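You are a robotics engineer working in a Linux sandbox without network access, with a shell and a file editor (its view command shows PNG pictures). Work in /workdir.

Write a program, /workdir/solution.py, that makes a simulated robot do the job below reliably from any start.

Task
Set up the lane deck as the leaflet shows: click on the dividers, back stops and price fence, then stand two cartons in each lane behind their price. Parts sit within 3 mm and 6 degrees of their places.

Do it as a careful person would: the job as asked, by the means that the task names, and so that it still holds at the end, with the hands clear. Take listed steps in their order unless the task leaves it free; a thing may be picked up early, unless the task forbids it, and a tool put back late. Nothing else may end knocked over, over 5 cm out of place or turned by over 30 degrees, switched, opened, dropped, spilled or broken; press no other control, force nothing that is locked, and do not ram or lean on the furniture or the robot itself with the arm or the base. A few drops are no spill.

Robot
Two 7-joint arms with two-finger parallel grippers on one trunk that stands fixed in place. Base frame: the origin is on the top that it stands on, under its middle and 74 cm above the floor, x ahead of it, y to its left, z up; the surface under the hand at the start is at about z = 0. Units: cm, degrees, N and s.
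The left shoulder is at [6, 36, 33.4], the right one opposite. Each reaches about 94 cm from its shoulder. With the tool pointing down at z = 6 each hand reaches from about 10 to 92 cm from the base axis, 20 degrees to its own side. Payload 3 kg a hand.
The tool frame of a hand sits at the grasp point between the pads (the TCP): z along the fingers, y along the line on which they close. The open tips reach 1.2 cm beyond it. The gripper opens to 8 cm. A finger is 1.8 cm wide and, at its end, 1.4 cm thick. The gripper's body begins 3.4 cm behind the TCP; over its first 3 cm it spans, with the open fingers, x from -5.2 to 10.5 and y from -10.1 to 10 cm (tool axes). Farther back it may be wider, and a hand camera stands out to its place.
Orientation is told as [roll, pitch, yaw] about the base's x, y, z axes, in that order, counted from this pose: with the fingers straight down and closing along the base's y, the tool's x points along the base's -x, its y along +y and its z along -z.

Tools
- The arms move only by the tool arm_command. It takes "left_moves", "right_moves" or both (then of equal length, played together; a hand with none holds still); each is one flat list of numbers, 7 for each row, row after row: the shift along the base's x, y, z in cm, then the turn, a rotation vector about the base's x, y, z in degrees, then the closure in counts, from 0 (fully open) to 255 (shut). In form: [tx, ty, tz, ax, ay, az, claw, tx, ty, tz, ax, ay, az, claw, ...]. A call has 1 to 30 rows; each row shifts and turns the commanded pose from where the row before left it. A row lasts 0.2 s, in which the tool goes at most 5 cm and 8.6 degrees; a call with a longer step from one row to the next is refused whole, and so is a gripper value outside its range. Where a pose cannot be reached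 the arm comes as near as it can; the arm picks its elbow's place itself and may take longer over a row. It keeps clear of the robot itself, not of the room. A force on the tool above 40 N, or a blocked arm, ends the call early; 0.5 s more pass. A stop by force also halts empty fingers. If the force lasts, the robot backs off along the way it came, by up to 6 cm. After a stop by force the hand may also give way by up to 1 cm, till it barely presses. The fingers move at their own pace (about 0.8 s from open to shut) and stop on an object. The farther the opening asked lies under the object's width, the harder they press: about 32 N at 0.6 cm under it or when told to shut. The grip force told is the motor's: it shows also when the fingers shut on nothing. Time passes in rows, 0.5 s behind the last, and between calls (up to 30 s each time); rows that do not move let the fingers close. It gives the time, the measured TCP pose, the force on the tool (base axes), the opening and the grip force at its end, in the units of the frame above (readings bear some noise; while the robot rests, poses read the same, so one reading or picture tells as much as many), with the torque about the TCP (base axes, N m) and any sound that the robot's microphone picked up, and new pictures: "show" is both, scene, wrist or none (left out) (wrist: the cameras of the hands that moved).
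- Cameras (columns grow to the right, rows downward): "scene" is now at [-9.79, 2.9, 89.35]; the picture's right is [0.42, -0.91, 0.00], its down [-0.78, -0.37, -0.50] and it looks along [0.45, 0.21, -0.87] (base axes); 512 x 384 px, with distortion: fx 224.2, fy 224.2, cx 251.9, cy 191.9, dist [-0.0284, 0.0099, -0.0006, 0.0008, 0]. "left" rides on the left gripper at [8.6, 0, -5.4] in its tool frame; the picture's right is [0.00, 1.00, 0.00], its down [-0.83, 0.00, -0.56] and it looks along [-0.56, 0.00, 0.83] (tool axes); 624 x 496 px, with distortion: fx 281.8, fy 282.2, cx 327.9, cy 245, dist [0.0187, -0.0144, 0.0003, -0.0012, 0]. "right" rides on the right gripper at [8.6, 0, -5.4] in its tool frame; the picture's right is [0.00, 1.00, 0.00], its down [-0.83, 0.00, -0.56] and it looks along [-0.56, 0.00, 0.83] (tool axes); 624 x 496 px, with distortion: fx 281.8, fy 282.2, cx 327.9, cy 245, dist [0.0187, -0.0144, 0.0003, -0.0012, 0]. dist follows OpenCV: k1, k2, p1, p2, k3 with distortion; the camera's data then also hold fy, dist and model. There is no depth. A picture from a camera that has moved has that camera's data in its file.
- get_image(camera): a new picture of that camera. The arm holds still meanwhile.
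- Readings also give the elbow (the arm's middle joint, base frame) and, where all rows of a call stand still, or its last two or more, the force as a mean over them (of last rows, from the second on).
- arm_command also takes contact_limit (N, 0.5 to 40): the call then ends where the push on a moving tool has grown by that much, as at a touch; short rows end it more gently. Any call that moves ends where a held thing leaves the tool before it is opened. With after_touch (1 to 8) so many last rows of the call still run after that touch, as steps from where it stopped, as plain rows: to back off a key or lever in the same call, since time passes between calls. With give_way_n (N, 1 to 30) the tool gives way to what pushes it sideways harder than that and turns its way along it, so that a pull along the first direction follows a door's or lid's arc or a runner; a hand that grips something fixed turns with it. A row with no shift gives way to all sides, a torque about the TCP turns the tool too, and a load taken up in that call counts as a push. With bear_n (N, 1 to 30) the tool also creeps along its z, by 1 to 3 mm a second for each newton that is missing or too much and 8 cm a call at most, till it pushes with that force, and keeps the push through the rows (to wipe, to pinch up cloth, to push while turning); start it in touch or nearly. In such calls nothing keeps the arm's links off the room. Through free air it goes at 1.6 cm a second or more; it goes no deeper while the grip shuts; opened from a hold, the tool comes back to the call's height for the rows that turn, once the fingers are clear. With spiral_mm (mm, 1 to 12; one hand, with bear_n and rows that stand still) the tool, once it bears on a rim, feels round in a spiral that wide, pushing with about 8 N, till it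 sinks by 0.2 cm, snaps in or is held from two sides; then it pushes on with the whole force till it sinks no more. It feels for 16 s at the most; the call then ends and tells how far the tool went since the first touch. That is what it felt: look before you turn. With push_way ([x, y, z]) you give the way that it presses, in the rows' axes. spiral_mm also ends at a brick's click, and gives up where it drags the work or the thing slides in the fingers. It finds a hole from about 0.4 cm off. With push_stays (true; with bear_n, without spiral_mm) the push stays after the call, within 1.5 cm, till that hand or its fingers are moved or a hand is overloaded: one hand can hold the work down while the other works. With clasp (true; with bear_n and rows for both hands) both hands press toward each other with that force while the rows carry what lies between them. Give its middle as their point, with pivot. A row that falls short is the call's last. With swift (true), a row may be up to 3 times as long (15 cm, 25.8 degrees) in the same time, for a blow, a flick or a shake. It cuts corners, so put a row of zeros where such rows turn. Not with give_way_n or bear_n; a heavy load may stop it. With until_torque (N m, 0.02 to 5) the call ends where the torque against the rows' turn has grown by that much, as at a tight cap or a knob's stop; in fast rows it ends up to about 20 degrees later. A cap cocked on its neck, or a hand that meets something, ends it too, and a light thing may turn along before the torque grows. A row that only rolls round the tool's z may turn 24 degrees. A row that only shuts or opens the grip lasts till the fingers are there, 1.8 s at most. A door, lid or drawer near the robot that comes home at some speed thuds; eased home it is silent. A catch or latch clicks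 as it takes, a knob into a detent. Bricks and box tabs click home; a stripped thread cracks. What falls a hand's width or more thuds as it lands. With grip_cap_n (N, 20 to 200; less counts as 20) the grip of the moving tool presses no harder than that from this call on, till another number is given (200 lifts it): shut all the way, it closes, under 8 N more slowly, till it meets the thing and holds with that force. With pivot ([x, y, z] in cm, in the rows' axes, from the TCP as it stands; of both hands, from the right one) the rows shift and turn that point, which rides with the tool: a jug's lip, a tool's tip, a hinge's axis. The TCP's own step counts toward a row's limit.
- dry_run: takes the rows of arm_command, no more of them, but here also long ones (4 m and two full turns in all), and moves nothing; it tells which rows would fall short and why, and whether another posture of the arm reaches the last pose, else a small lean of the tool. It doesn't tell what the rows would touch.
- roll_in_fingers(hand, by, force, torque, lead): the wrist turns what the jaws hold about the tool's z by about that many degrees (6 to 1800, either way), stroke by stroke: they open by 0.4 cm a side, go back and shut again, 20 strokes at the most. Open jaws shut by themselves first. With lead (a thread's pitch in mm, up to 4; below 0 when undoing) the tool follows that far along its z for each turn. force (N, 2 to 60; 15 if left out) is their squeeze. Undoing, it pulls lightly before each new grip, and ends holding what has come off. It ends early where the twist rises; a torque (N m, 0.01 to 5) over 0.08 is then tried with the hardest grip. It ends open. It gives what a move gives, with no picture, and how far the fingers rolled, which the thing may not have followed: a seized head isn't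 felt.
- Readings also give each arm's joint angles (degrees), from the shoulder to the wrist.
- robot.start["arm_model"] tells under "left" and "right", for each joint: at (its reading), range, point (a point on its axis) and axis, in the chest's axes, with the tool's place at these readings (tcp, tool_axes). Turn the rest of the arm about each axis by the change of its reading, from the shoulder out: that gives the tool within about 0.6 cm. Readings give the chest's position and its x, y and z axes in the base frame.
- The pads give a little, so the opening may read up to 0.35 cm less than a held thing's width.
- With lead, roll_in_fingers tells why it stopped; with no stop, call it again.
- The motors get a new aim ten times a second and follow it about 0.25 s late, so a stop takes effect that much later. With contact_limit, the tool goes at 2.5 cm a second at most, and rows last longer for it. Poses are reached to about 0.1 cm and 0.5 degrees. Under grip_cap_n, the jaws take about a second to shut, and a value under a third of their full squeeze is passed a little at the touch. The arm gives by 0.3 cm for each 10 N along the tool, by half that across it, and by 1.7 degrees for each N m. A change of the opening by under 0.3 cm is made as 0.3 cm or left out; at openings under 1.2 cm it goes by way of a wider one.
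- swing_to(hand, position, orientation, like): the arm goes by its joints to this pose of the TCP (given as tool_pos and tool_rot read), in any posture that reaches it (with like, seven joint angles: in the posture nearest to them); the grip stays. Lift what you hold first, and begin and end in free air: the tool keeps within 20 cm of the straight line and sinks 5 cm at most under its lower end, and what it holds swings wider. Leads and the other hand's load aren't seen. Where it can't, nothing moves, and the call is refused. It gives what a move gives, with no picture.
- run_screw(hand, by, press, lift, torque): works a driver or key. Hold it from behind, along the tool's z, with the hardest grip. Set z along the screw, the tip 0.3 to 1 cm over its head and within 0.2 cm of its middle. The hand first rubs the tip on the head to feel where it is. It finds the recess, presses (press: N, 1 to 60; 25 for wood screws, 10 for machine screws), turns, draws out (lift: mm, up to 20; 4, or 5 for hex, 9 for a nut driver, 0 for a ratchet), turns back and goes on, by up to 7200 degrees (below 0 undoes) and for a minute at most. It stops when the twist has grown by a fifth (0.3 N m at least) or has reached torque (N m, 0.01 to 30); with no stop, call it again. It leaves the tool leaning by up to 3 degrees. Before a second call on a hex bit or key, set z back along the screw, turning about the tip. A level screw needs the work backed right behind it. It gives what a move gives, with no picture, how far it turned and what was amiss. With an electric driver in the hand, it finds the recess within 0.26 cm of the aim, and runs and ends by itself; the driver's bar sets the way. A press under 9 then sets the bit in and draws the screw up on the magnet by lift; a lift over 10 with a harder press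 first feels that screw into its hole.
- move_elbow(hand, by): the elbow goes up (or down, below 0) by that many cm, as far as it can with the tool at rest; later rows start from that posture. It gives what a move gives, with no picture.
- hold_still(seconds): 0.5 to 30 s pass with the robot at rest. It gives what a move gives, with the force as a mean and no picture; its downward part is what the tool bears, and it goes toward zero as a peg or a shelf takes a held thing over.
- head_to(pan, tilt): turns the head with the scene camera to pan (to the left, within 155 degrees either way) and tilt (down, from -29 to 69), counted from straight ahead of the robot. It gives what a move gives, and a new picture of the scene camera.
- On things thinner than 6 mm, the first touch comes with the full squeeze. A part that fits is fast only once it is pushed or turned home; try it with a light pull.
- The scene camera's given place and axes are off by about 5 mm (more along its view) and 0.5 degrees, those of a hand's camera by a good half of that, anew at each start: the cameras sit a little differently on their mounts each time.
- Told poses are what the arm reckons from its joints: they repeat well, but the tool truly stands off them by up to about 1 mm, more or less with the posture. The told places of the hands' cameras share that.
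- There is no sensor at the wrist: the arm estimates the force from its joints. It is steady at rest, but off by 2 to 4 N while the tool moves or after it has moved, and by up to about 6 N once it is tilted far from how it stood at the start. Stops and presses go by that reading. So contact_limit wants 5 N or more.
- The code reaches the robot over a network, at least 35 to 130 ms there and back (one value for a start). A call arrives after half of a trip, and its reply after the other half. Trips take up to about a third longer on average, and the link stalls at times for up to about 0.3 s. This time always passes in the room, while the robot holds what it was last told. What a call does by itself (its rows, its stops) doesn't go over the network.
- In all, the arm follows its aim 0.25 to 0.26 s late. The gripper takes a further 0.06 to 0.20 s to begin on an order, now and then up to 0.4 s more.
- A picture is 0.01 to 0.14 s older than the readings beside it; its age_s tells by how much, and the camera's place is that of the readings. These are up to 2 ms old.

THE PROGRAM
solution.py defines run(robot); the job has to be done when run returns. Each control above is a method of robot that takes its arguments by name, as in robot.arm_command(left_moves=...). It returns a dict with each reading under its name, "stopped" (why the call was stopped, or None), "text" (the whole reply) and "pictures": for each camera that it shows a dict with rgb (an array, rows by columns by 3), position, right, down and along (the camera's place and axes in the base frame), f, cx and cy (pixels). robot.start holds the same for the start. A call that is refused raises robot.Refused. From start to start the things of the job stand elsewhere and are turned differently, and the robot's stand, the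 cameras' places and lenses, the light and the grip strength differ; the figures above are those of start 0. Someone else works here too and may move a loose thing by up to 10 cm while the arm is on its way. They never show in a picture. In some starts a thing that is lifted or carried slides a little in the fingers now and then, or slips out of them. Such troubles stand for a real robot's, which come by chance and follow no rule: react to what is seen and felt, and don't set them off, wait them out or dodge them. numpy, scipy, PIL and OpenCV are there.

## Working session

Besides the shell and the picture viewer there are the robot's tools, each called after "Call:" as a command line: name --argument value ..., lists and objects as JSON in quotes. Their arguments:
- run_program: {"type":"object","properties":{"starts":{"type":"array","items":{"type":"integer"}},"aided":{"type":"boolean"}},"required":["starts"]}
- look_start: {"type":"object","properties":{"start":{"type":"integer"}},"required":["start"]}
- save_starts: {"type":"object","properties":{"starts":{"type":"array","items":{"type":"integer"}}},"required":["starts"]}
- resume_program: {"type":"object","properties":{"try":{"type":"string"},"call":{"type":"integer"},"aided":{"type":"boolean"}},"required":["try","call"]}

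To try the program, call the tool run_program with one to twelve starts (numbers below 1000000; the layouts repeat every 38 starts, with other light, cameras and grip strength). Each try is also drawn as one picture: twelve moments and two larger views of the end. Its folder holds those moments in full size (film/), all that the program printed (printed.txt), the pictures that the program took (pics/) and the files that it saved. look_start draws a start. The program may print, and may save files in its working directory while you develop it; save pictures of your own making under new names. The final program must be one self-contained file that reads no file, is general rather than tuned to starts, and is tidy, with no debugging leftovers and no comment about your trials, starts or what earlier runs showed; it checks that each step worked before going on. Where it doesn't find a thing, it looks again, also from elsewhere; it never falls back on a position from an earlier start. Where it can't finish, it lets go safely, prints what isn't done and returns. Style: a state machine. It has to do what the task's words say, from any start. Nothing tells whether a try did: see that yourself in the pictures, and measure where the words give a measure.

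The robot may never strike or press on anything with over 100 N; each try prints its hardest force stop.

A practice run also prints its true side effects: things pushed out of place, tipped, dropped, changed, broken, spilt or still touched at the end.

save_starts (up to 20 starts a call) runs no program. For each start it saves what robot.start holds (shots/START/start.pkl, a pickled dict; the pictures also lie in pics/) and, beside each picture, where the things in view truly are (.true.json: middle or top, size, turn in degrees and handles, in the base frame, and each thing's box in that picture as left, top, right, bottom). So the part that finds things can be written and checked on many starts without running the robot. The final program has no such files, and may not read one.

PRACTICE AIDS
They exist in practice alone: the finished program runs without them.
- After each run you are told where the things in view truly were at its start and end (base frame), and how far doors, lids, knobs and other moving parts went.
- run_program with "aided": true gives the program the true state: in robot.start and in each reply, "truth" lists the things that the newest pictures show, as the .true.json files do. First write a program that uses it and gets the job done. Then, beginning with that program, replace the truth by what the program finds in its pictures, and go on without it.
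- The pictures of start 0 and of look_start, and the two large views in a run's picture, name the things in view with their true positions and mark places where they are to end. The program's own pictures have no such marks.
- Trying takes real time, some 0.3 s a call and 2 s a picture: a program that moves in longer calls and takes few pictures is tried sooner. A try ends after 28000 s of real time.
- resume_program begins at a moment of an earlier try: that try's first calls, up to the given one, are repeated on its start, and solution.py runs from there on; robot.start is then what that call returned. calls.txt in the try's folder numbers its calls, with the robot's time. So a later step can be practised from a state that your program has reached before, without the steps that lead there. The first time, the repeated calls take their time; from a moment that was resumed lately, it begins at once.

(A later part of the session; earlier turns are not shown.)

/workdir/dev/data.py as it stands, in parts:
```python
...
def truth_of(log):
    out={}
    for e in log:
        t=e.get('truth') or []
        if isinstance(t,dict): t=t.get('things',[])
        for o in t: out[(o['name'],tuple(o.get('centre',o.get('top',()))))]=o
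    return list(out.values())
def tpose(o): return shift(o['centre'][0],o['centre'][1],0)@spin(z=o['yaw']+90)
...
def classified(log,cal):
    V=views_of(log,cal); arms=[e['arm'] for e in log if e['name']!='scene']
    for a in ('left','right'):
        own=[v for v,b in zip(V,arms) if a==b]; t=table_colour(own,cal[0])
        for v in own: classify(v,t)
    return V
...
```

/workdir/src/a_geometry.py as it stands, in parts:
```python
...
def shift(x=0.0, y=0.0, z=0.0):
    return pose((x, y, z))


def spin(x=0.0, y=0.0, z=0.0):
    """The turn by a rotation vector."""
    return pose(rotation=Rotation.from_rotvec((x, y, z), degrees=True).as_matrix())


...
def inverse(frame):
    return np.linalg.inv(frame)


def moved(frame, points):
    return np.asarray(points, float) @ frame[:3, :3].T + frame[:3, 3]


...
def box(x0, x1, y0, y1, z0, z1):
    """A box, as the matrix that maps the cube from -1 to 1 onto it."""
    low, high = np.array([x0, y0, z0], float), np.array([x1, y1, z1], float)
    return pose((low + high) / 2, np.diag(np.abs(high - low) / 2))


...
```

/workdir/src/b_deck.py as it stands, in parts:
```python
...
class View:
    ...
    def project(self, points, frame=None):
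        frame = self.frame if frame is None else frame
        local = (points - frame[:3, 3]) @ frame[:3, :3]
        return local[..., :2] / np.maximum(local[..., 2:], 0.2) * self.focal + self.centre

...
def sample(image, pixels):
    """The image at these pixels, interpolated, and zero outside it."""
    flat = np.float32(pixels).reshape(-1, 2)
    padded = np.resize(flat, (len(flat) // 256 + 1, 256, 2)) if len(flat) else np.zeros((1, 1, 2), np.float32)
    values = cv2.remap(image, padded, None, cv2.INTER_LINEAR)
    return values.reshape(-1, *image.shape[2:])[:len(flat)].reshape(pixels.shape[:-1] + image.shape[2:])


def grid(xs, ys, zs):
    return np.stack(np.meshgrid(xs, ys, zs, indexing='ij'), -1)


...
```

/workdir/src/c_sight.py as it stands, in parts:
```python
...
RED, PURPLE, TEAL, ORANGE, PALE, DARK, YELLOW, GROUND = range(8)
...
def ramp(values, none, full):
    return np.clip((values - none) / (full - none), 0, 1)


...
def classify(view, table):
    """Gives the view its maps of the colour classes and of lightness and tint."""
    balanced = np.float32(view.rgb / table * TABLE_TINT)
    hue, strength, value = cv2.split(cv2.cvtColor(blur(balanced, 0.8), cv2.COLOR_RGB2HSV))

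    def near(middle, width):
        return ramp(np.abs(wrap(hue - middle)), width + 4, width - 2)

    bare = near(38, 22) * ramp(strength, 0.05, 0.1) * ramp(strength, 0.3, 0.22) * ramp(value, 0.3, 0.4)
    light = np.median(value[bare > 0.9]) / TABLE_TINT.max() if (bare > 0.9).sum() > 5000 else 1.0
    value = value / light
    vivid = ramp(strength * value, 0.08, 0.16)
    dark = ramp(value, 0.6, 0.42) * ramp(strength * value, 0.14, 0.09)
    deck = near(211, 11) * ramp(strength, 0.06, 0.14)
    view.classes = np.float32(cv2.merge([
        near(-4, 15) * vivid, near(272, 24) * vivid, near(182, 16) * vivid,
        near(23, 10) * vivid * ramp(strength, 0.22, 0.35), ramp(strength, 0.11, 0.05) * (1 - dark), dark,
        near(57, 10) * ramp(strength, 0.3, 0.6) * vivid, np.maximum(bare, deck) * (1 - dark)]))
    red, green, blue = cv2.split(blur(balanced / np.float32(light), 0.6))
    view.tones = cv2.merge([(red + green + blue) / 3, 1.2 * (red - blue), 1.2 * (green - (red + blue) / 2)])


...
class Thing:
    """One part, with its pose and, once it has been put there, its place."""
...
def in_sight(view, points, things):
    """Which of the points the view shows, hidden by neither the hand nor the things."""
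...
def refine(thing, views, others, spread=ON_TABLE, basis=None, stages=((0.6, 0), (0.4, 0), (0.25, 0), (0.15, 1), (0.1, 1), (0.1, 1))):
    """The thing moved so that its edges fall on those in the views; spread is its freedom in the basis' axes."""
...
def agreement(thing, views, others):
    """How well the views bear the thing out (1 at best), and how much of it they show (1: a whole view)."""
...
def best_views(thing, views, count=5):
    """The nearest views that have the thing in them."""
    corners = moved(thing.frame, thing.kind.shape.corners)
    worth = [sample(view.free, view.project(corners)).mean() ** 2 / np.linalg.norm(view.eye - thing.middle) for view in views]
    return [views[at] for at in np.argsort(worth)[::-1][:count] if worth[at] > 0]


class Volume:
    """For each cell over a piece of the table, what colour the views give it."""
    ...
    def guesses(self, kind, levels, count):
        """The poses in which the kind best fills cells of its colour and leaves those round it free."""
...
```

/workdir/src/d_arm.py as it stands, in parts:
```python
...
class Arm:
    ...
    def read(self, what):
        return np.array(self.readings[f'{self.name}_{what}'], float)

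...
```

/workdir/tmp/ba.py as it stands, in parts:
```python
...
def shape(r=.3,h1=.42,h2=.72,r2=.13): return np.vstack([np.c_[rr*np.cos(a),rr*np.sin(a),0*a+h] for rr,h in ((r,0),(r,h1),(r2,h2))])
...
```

View /workdir/tmp/m.png

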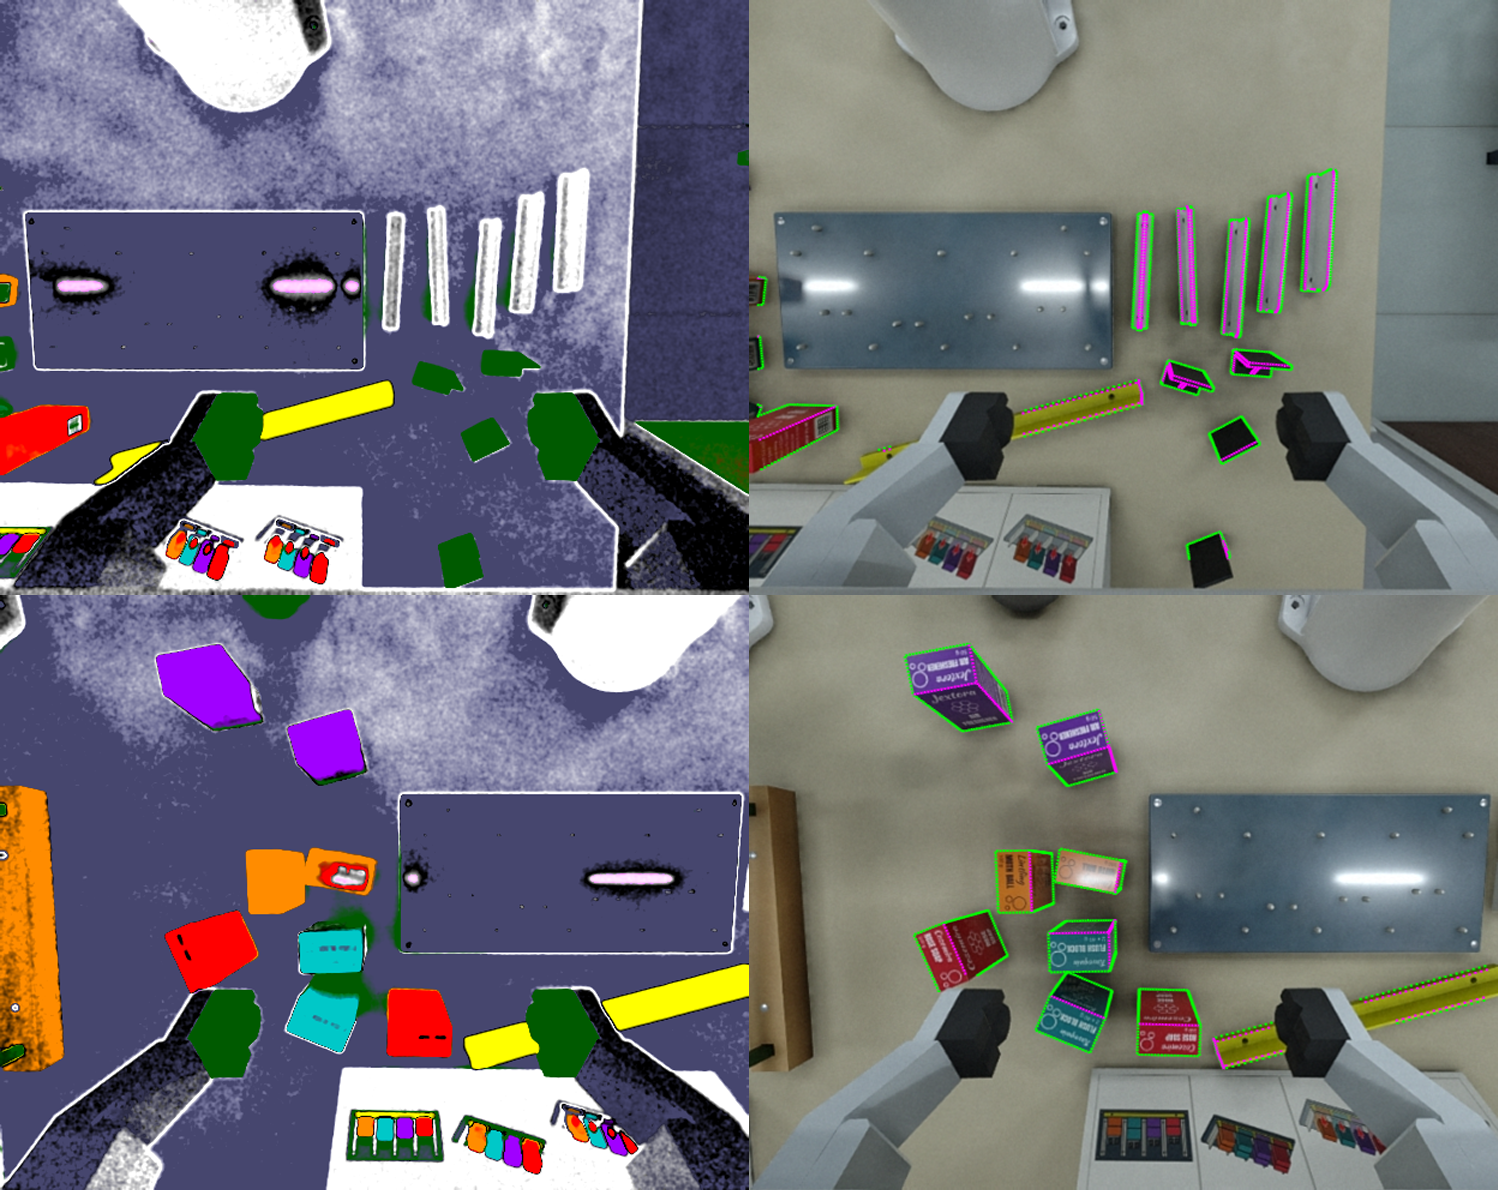

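```bash
cd /workdir; cat > tmp/t2.py <<'EOF'
from dev.data import *
for f in sorted(glob.glob('runs/%s_start*/log.pkl'%sys.argv[1])):
    log,deck,cal=L(f); T=[o for o in truth_of(log) if o['name'] in SH and o['tilt']==0]; V=classified(log,cal)
    things=[Thing(KN[o['name']],tpose(o)) for o in T]; out=[]
    for arm,W in (('L',V[:9]),('R',V[9:])):
        e=np.array([err(refine(t,best_views(t,W),[x for x in things if x is not t]),o)[[0,1,5]] for t,o in zip(things,T) if (t.kind in (DIVIDER,STOP))==(arm=='L')])
        out+=[arm,e.mean(0),e.std(0)]
    print(f[9:16],cal[0][:2,3],'%.2f'%np.degrees(cal[0][1,0]),*out)
EOF
python3 -m tmp.t2 009
```

```text
start0/ [33.29 20.95] 0.04 L [-0.1  -0.1  -0.04] [0.03 0.03 0.4 ] R [-0.1  -0.08 -0.11] [0.04 0.03 0.37]
start14 [33.48  0.98] -0.07 L [ 0.05 -0.02 -0.14] [0.02 0.03 0.46] R [ 0.04 -0.02 -0.01] [0.03 0.02 0.58]
start18 [28.36 16.03] 0.04 L [-0.04  0.01 -0.15] [0.03 0.03 0.44] R [-0.01  0.01  0.27] [0.04 0.02 0.32]
start19 [33.34 11.06] -0.11 L [-0.05  0.07 -0.23] [0.04 0.06 0.47] R [-0.12  0.12 -0.12] [0.04 0.04 0.56]
start24 [28.52 -3.9 ] 0.02 L [0.07 0.09 0.2 ] [0.04 0.03 0.72] R [0.13 0.06 0.12] [0.04 0.03 0.47]
start25 [33.34  1.08] -0.20 L [ 0.    0.06 -0.06] [0.04 0.05 0.55] R [-0.11  0.07  0.34] [0.04 0.06 0.52]
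start8/ [33.34 30.88] -0.01 L [-0.04 -0.14 -0.37] [0.03 0.03 0.67] R [-0.07 -0.13 -0.14] [0.02 0.03 0.7 ]
start9/ [33.4  30.89] 0.13 L [-0.03 -0.14 -0.06] [0.05 0.05 0.75] R [-0.   -0.14 -0.04] [0.04 0.04 0.33]
```

```bash
cd /workdir; python3 - <<'EOF'
s=open('src/c_sight.py').read()
s=s.replace("ramp(strength, 0.05, 0.1) * ramp(strength, 0.3, 0.22)","ramp(strength, 0.045, 0.085) * ramp(strength, 0.3, 0.22)")
s=s.replace("ramp(strength, 0.11, 0.05) * (1 - dark)","ramp(strength, 0.09, 0.045) * (1 - dark)")
s=s.replace("vivid = ramp(strength * value, 0.08, 0.16)","vivid = ramp(strength * (value + 0.25), 0.12, 0.22)")
s=s.replace("dark = ramp(value, 0.6, 0.42) * ramp(strength * value, 0.14, 0.09)","dark = ramp(value, 0.58, 0.4) * (1 - vivid)")
s+='''

def find_leaflet(views, deck):
    """The pose of the middle of the leaflet's front foot: a pale strip with bare table before and beside it."""
    cell = 0.5
    points = grid(np.arange(10, 42, cell), np.arange(-46, 46, cell), [0])[:, :, 0]
    ground = [sample(view.classes[..., GROUND] * view.free, view.project(moved(deck, points))) for view in views]
    covered = 1 - np.sort(ground, axis=0)[-2]
    patch = grid(np.arange(-9, 9.1, cell), np.arange(-26, 26.1, cell), [0])[:, :, 0]
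    best, found = 0.5, None
    for yaw in range(-20, 21):
        x, y, _ = moved(spin(z=-yaw), patch).transpose(2, 0, 1)
        strip, around = (x > 0) & (np.abs(y) < 21), (np.abs(x) < 2.5) & (np.abs(y) < 23.5)
        weights = (strip & around) / (strip & around).sum() - (~strip & around) / (~strip & around).sum()
        match = cv2.matchTemplate(covered, np.float32(weights), cv2.TM_CCORR)
        at = np.unravel_index(match.argmax(), match.shape)
        if match[at] > best:
            best, found = match[at], deck @ shift(*points[at[0] + len(x) // 2, at[1] + x.shape[1] // 2]) @ spin(z=yaw)
    return found


def find_clutter(views, deck, things):
    """Boxes over what stands to the right of the parts: the room through which no view shows the table."""
    xs, ys = np.arange(-28, 40, 4), np.arange(-46, -70, -1)
    points = moved(deck, grid(np.arange(-30, 38), ys, [7])[:, :, 0])
    ground, seen = np.zeros((2,) + points.shape[:2], bool)
    for view in views:
        shown = in_sight(view, points.reshape(-1, 3), things).reshape(seen.shape)
        ground |= shown & (sample(view.classes[..., GROUND], view.project(points)) > 0.6)
        seen |= shown
    filled = cv2.erode(np.uint8(seen & ~ground), np.ones((2, 2))).reshape(len(xs), 4, -1).any(1)
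    filled[:, -1] = True
    return [deck @ box(x - 2, x + 2, -130, ys[row.argmax()] + 1, 0, 20) for x, row in zip(xs, filled)]
'''
open('src/c_sight.py','w').write(s)
EOF
cat > tmp/t3.py <<'EOF'
from dev.data import *
for f in sorted(glob.glob('runs/%s_start*/log.pkl'%sys.argv[1])):
    log,deck,cal=L(f); T=truth_of(log); V=classified(log,cal); things=[Thing(KN[o['name']],tpose(o)) for o in T if o['name'] in SH]
    t=time.time(); F=find_leaflet(V,cal[0]); C=find_clutter(V,cal[0],things)
    print(f[9:16],'%.1f'%(time.time()-t),None if F is None else (moved(F,(9.65,0,0))[:2],round(np.degrees(F[1,0])-90),moved(inverse(cal[0]),F[:3,3])[:2]),[(o['name'],o['centre'],o['yaw']) for o in T if o['name'] not in SH],[int(round(moved(inverse(cal[0])@c,(0,1,0))[1])) for c in C])
EOF
python3 -m tmp.t3 009; python3 -m tmp.t1 009 | cut -c1-150
```

```text
start0/ 0.1 (array([66.44, 19.31]), -91, array([23.5, -1.5])) [('leaflet', [66.1, 19.0, 13.3], -91.0)] [-68, -47, -47, -51, -68, -54, -54, -54, -54, -54, -53, -53, -58, -60, -60, -56, -56]
start14 0.1 (array([67.13,  0.61]), -89, array([24. , -0.5])) [] [-68, -68, -68, -68, -68, -54, -54, -54, -45, -54, -53, -53, -56, -60, -60, -56, -56]
start18 0.1 (array([59.51, 13.88]), -91, array([21.5, -2. ])) [] [-68, -45, -45, -45, -45, -54, -54, -54, -54, -54, -53, -53, -57, -60, -60, -56, -56]
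start19 0.1 (array([67.97,  3.16]), -92, array([25. , -7.5])) [] [-68, -68, -45, -45, -68, -54, -53, -53, -53, -54, -53, -53, -57, -59, -59, -56, -56]
start24 0.1 (array([61.11,  2.1 ]), -96, array([23.,  7.])) [] [-68, -68, -68, -68, -68, -54, -54, -54, -54, -54, -53, -53, -58, -60, -60, -56, -56]
start25 0.1 (array([63.47, -5.02]), -90, array([20.5, -6. ])) [] [-68, -68, -68, -68, -68, -54, -54, -54, -54, -54, -53, -53, -58, -60, -60, -56, -56]
start8/ 0.1 (array([66.98, 20.04]), -92, array([ 24. , -10.5])) [('leaflet', [66.5, 20.0, 13.3], -92.0)] [-68, -54, -55, -58, -68, -53, -53, -53, -53, -53, -53, -53, -58, -59, -59, -56, -56]
start9/ 0.1 (array([64.55, 27.79]), -91, array([21.5, -3. ])) [] [-68, -68, -54, -58, -68, -53, -53, -53, -53, -53, -53, -53, -55, -59, -59, -56, -56]
runs/009_start0/log.pkl 18 t 1.5 6.3 0.9 0.79 0.77 0.88 0.70 0.87 0.74 0.91 0.85 0.95 0.91 0.78 0.76 0.98 0.94 0.91 0.92 0.89 0.85
runs/009_start14/log.pkl 18 t 1.6 5.8 0.9 0.91 0.84 0.85 0.56 0.71 0.64 0.89 0.86 0.93 0.91 0.91 0.84 0.83 0.94 0.89 0.91 0.91 0.89
runs/009_start18/log.pkl 18 t 1.4 6.1 0.9 0.90 0.83 0.89 0.84 0.93 0.76 0.92 0.83 0.93 0.91 0.93 0.90 0.86 0.99 0.98 0.93 0.95 0.85
runs/009_start19/log.pkl 18 t 1.3 5.5 0.9 0.90 0.83 0.72 0.48 0.86 0.78 0.94 0.84 0.98 0.90 0.93 0.91 0.84 0.92 0.88 0.86 0.77 0.78
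   BAD lane divider [31.1, 46.5, 2.0] -87.0 0 (array([29.63, 42.12,  2.  ]), array([-1.47, -4.38,  0.  ,  0.  , -0.  , -6.3 ]))
runs/009_start24/log.pkl 18 t 1.4 5.8 0.9 0.89 0.89 0.68 0.54 0.91 0.68 0.84 0.79 0.94 0.92 0.90 0.82 0.82 0.97 0.94 0.91 0.91 0.84
runs/009_start25/log.pkl 18 t 1.3 5.6 0.9 0.88 0.73 0.84 0.74 0.68 0.62 0.88 0.84 0.94 0.94 0.90 0.90 0.79 0.98 0.97 0.97 0.94 0.94
   BAD air freshener carton [20.7, -21.6, 3.9] -50.0 0 (array([ 20.56, -21.39,   3.9 ]), array([-0.15,  0.21, -0.  , -0.  ,  0.  ,  0.22]))
runs/009_start8/log.pkl 18 t 1.4 6.3 0.9 0.74 0.75 0.71 0.65 0.86 0.70 0.91 0.81 0.88 0.79 0.87 0.83 0.96 0.95 0.95 0.96 0.88 0.93
runs/009_start9/log.pkl 18 t 1.3 6.2 0.9 0.95 0.93 0.88 0.79 0.69 0.64 0.94 0.82 0.93 0.94 0.93 0.92 0.99 0.89 0.81 0.84 0.75 0.73
   BAD lane divider [26.2, 70.9, 2.0] -91.0 0 (array([30.92, 62.16,  2.  ]), array([ 4.72, -8.74,  0.  ,  0.  , -0.  , -2.14]))
   BAD lane divider [28.4, 66.4, 2.0] -94.0 0 (array([30.92, 62.16,  2.  ]), array([ 2.52, -4.24,  0.  ,  0.  , -0.  ,  0.86]))
rose soap carton 16 [-0.03 -0.01  0.12] [0.09 0.08 0.64] [0.16 0.16 1.16]
air freshener carton 15 [-0.01 -0.03 -0.34] [0.08 0.11 0.46] [0.15 0.21 1.03]
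flush block carton 16 [-0.06 -0.    0.23] [0.1  0.07 0.54] [0.19 0.11 1.16]
moth ball carton 16 [-0.02 -0.02  0.12] [0.08 0.11 0.37] [0.17 0.19 1.  ]
lane divider 37 [-0.01 -0.01 -0.06] [0.06 0.1  0.34] [0.14 0.19 0.64]
back stop 27 [-0.   -0.03 -0.12] [0.07 0.08 0.91] [0.13 0.2  1.8 ]
price fence 3 [-0.07 -0.08 -0.02] [0.06 0.01 0.39] [0.14 0.1  0.49]
```

```bash
cd /workdir; cat > tmp/t4.py <<'EOF'
from dev.data import *
for f in sys.argv[1:]:
    log,deck,cal=L(f); T=truth_of(log); V=classified(log,cal); known=[Thing(KN[o['name']],tpose(o)) for o in T if o['name'] in SH and o['name']!='lane divider']
    vol=Volume(V,cal[0],(-26,-52),(36,48),[]); k=DIVIDER
    print([ (o['centre'][:2],o['yaw']+90) for o in T if o['name']=='lane divider'])
    for fr in vol.guesses(k,(0,),36):
        g=Thing(k,fr); near=best_views(g,V); h=refine(g,near,known,stages=((0.6, 0), (0.4, 0), (0.25, 0)))
        print(g.middle,round(np.degrees(np.arctan2(fr[1,0],fr[0,0]))),h.middle,'%.2f'%agreement(h,near,known)[0], end=' | ')
    print()
EOF
python3 -m tmp.t4 runs/009_start9/log.pkl runs/009_start19/log.pkl | sed 's/  */ /g'
```

```text
[([26.2, 70.9], -1.0), ([28.4, 66.4], -4.0), ([31.0, 62.3], -3.0), ([29.7, 57.1], 3.0), ([30.3, 52.3], -3.0)]
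[31.13 62.18 2. ] 179 [31. 62.2 2. ] 0.76 | [29.74 56.93 2. ] 4 [29.69 57.08 2. ] 0.88 | [28.32 66.38 2. ] 175 [28.49 66.26 2. ] 0.69 | [30.1 52.03 2. ] 175 [30.25 52.16 2. ] 0.82 | [ 8.09 34.13 2. ] 90 [ 8. 34.29 2. ] 0.56 | [ 8.09 36.58 2. ] 90 [ 8.08 36.96 2. ] 0.51 | [26.21 70.57 2. ] 179 [26.16 70.79 2. ] 0.69 | [68.65 30.76 2. ] 90 [68.75 30.82 2. ] 0.49 | [68.64 33.56 2. ] 90 [68.94 33.76 2. ] 0.49 | [68.69 12.91 2. ] 90 [68.68 12.53 2. ] 0.46 | [68.64 36.01 2. ] 90 [68.97 35.46 2. ] 0.49 | [33.23 62.19 2. ] 0 [32.41 62.11 2. ] 0.55 | [68.65 28.66 2. ] 94 [68.34 29.19 2. ] 0.49 | [68.63 39.51 2. ] 94 [68.48 39.28 2. ] 0.48 | [29.03 62.18 2. ] 175 [29.33 62.3 2. ] 0.57 | [57.07 42.29 0.56] 90 [56.99 42.41 0.56] 0.74 | [57.09 33.89 0.56] 94 [56.99 34.29 0.56] 0.71 | [57.08 37.39 0.56] 94 [56.98 36.59 0.56] 0.71 | [56.37 42.29 2. ] 81 [56.21 42.79 2. ] 0.65 | [68.28 41.26 2. ] 98 [68.33 41.55 2. ] 0.48 | [57.1 30.39 0.56] 94 [56.96 30.09 0.56] 0.68 | [ 9.49 36.23 0.56] 94 [ 9.33 36.37 0.56] 0.53 | [56.79 12.89 0.56] 94 [56.76 12.6 0.56] 0.75 | [58.83 41.59 0.56] 68 [58.79 41.99 0.56] 0.50 | [56.4 31.44 2. ] 81 [56.31 31.58 2. ] 0.59 | [26.22 66.37 2. ] 175 [27.17 66.34 2. ] 0.55 | [57.11 26.89 0.56] 85 [56.94 26.96 0.56] 0.65 | [61.26 48.25 2. ] 4 [61.23 47.77 2. ] 0.49 | [57.11 27.94 2. ] 107 [56.62 27.41 2. ] 0.58 | [57.08 40.19 0.56] 85 [57. 40.45 0.56] 0.70 | [58.19 12.54 0.56] 73 [57.87 12.09 0.56] 0.53 | [57.14 12.54 0.56] -91 [56.63 12.18 0.56] 0.72 | [57.44 35.29 2. ] 73 [57.34 34.87 2. ] 0.56 | [58.5 30.74 0.56] 73 [58.52 30.77 0.56] 0.48 | [ 9.48 40.08 2. ] 124 [ 9.35 40.33 2. ] 0.51 | [ 8.45 29.93 2. ] 51 [ 8.66 29.87 2. ] 0.48 | 
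[([25.6, 52.9], 27.0), ([31.1, 46.5], 3.0), ([29.7, 42.0], -3.0), ([33.3, 37.2], 9.0), ([25.8, 32.4], 6.0)]
[29.8 42.02 2. ] 175 [29.68 42.12 2. ] 0.77 | [33.29 37.46 2. ] 8 [33.25 37.4 2. ] 0.84 | [25.58 32.57 2. ] 8 [25.77 32.5 2. ] 0.87 | [30.86 46.56 2. ] 4 [31.04 46.66 2. ] 0.73 | [25.27 52.87 2. ] 25 [25.5 53.1 2. ] 0.93 | [ 8.09 34.36 2. ] 89 [ 8.06 34.26 2. ] 0.49 | [ 68.55 -11.96 2. ] 89 [ 68.23 -11.73 2. ] 0.52 | [ 8.09 36.81 2. ] 89 [ 8.12 36.54 2. ] 0.52 | [31.55 42.01 2. ] 0 [31.24 42.07 2. ] 0.52 | [68.56 -9.16 2. ] 89 [68.27 -9.18 2. ] 0.52 | [27.35 42.37 2. ] 175 [28.04 42.22 2. ] 0.55 | [68.59 11.49 2. ] 89 [68.93 12.28 2. ] 0.42 | [68.58 2.39 2. ] 89 [68.53 2.17 2. ] 0.40 | [65.12 24.1 2. ] 4 [64.93 24.15 2. ] 0.50 | [27.37 53.92 2. ] 25 [26.67 53.69 2. ] 0.61 | [68.59 7.99 2. ] 94 [69.33 8.74 2. ] 0.40 | [68.96 18.49 2. ] 85 [69.17 18.11 2. ] 0.44 | [60.56 18.16 0.56] 89 [60.54 18.21 0.56] 0.75 | [28.76 46.57 2. ] 179 [28.93 46.58 2. ] 0.54 | [64.41 22.35 0.56] 8 [64.34 22.05 0.56] 0.44 | [59.85 13.26 2. ] 98 [59.33 13.15 2. ] 0.69 | [60.19 6.26 0.56] 89 [60.05 6.2 0.56] 0.69 | [60.55 14.31 0.56] 85 [60.4 14.85 0.56] 0.70 | [59.11 -9.14 2. ] 98 [58.87 -8.69 2. ] 0.64 | [62.31 17.46 0.56] 68 [62.55 17.38 0.56] 0.51 | [ 68.9 -14.76 2. ] 98 [ 68.51 -15.07 2. ] 0.50 | [ 60.5 -10.89 0.56] 85 [ 60.3 -11.64 0.56] 0.60 | [59.86 18.16 2. ] 81 [59.39 18.39 2. ] 0.77 | [61.59 8.01 0.56] 72 [61.19 8.06 0.56] 0.55 | [60.54 11.16 0.56] 94 [60.25 11.21 0.56] 0.71 | [60.18 3.11 2. ] 107 [59.87 3.06 2. ] 0.56 | [60.88 1.71 0.56] 77 [60.36 1.91 0.56] 0.55 | [35.39 37.46 2. ] 8 [34.81 37.56 2. ] 0.59 | [ 7.26 -34.94 0.56] -91 [ 7.58 -35.59 0.56] 0.57 | [59.49 8.01 2. ] 77 [59.52 8.19 2. ] 0.61 | [61.26 17.81 0.56] -91 [60.51 18.37 0.56] 0.67 | 
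```

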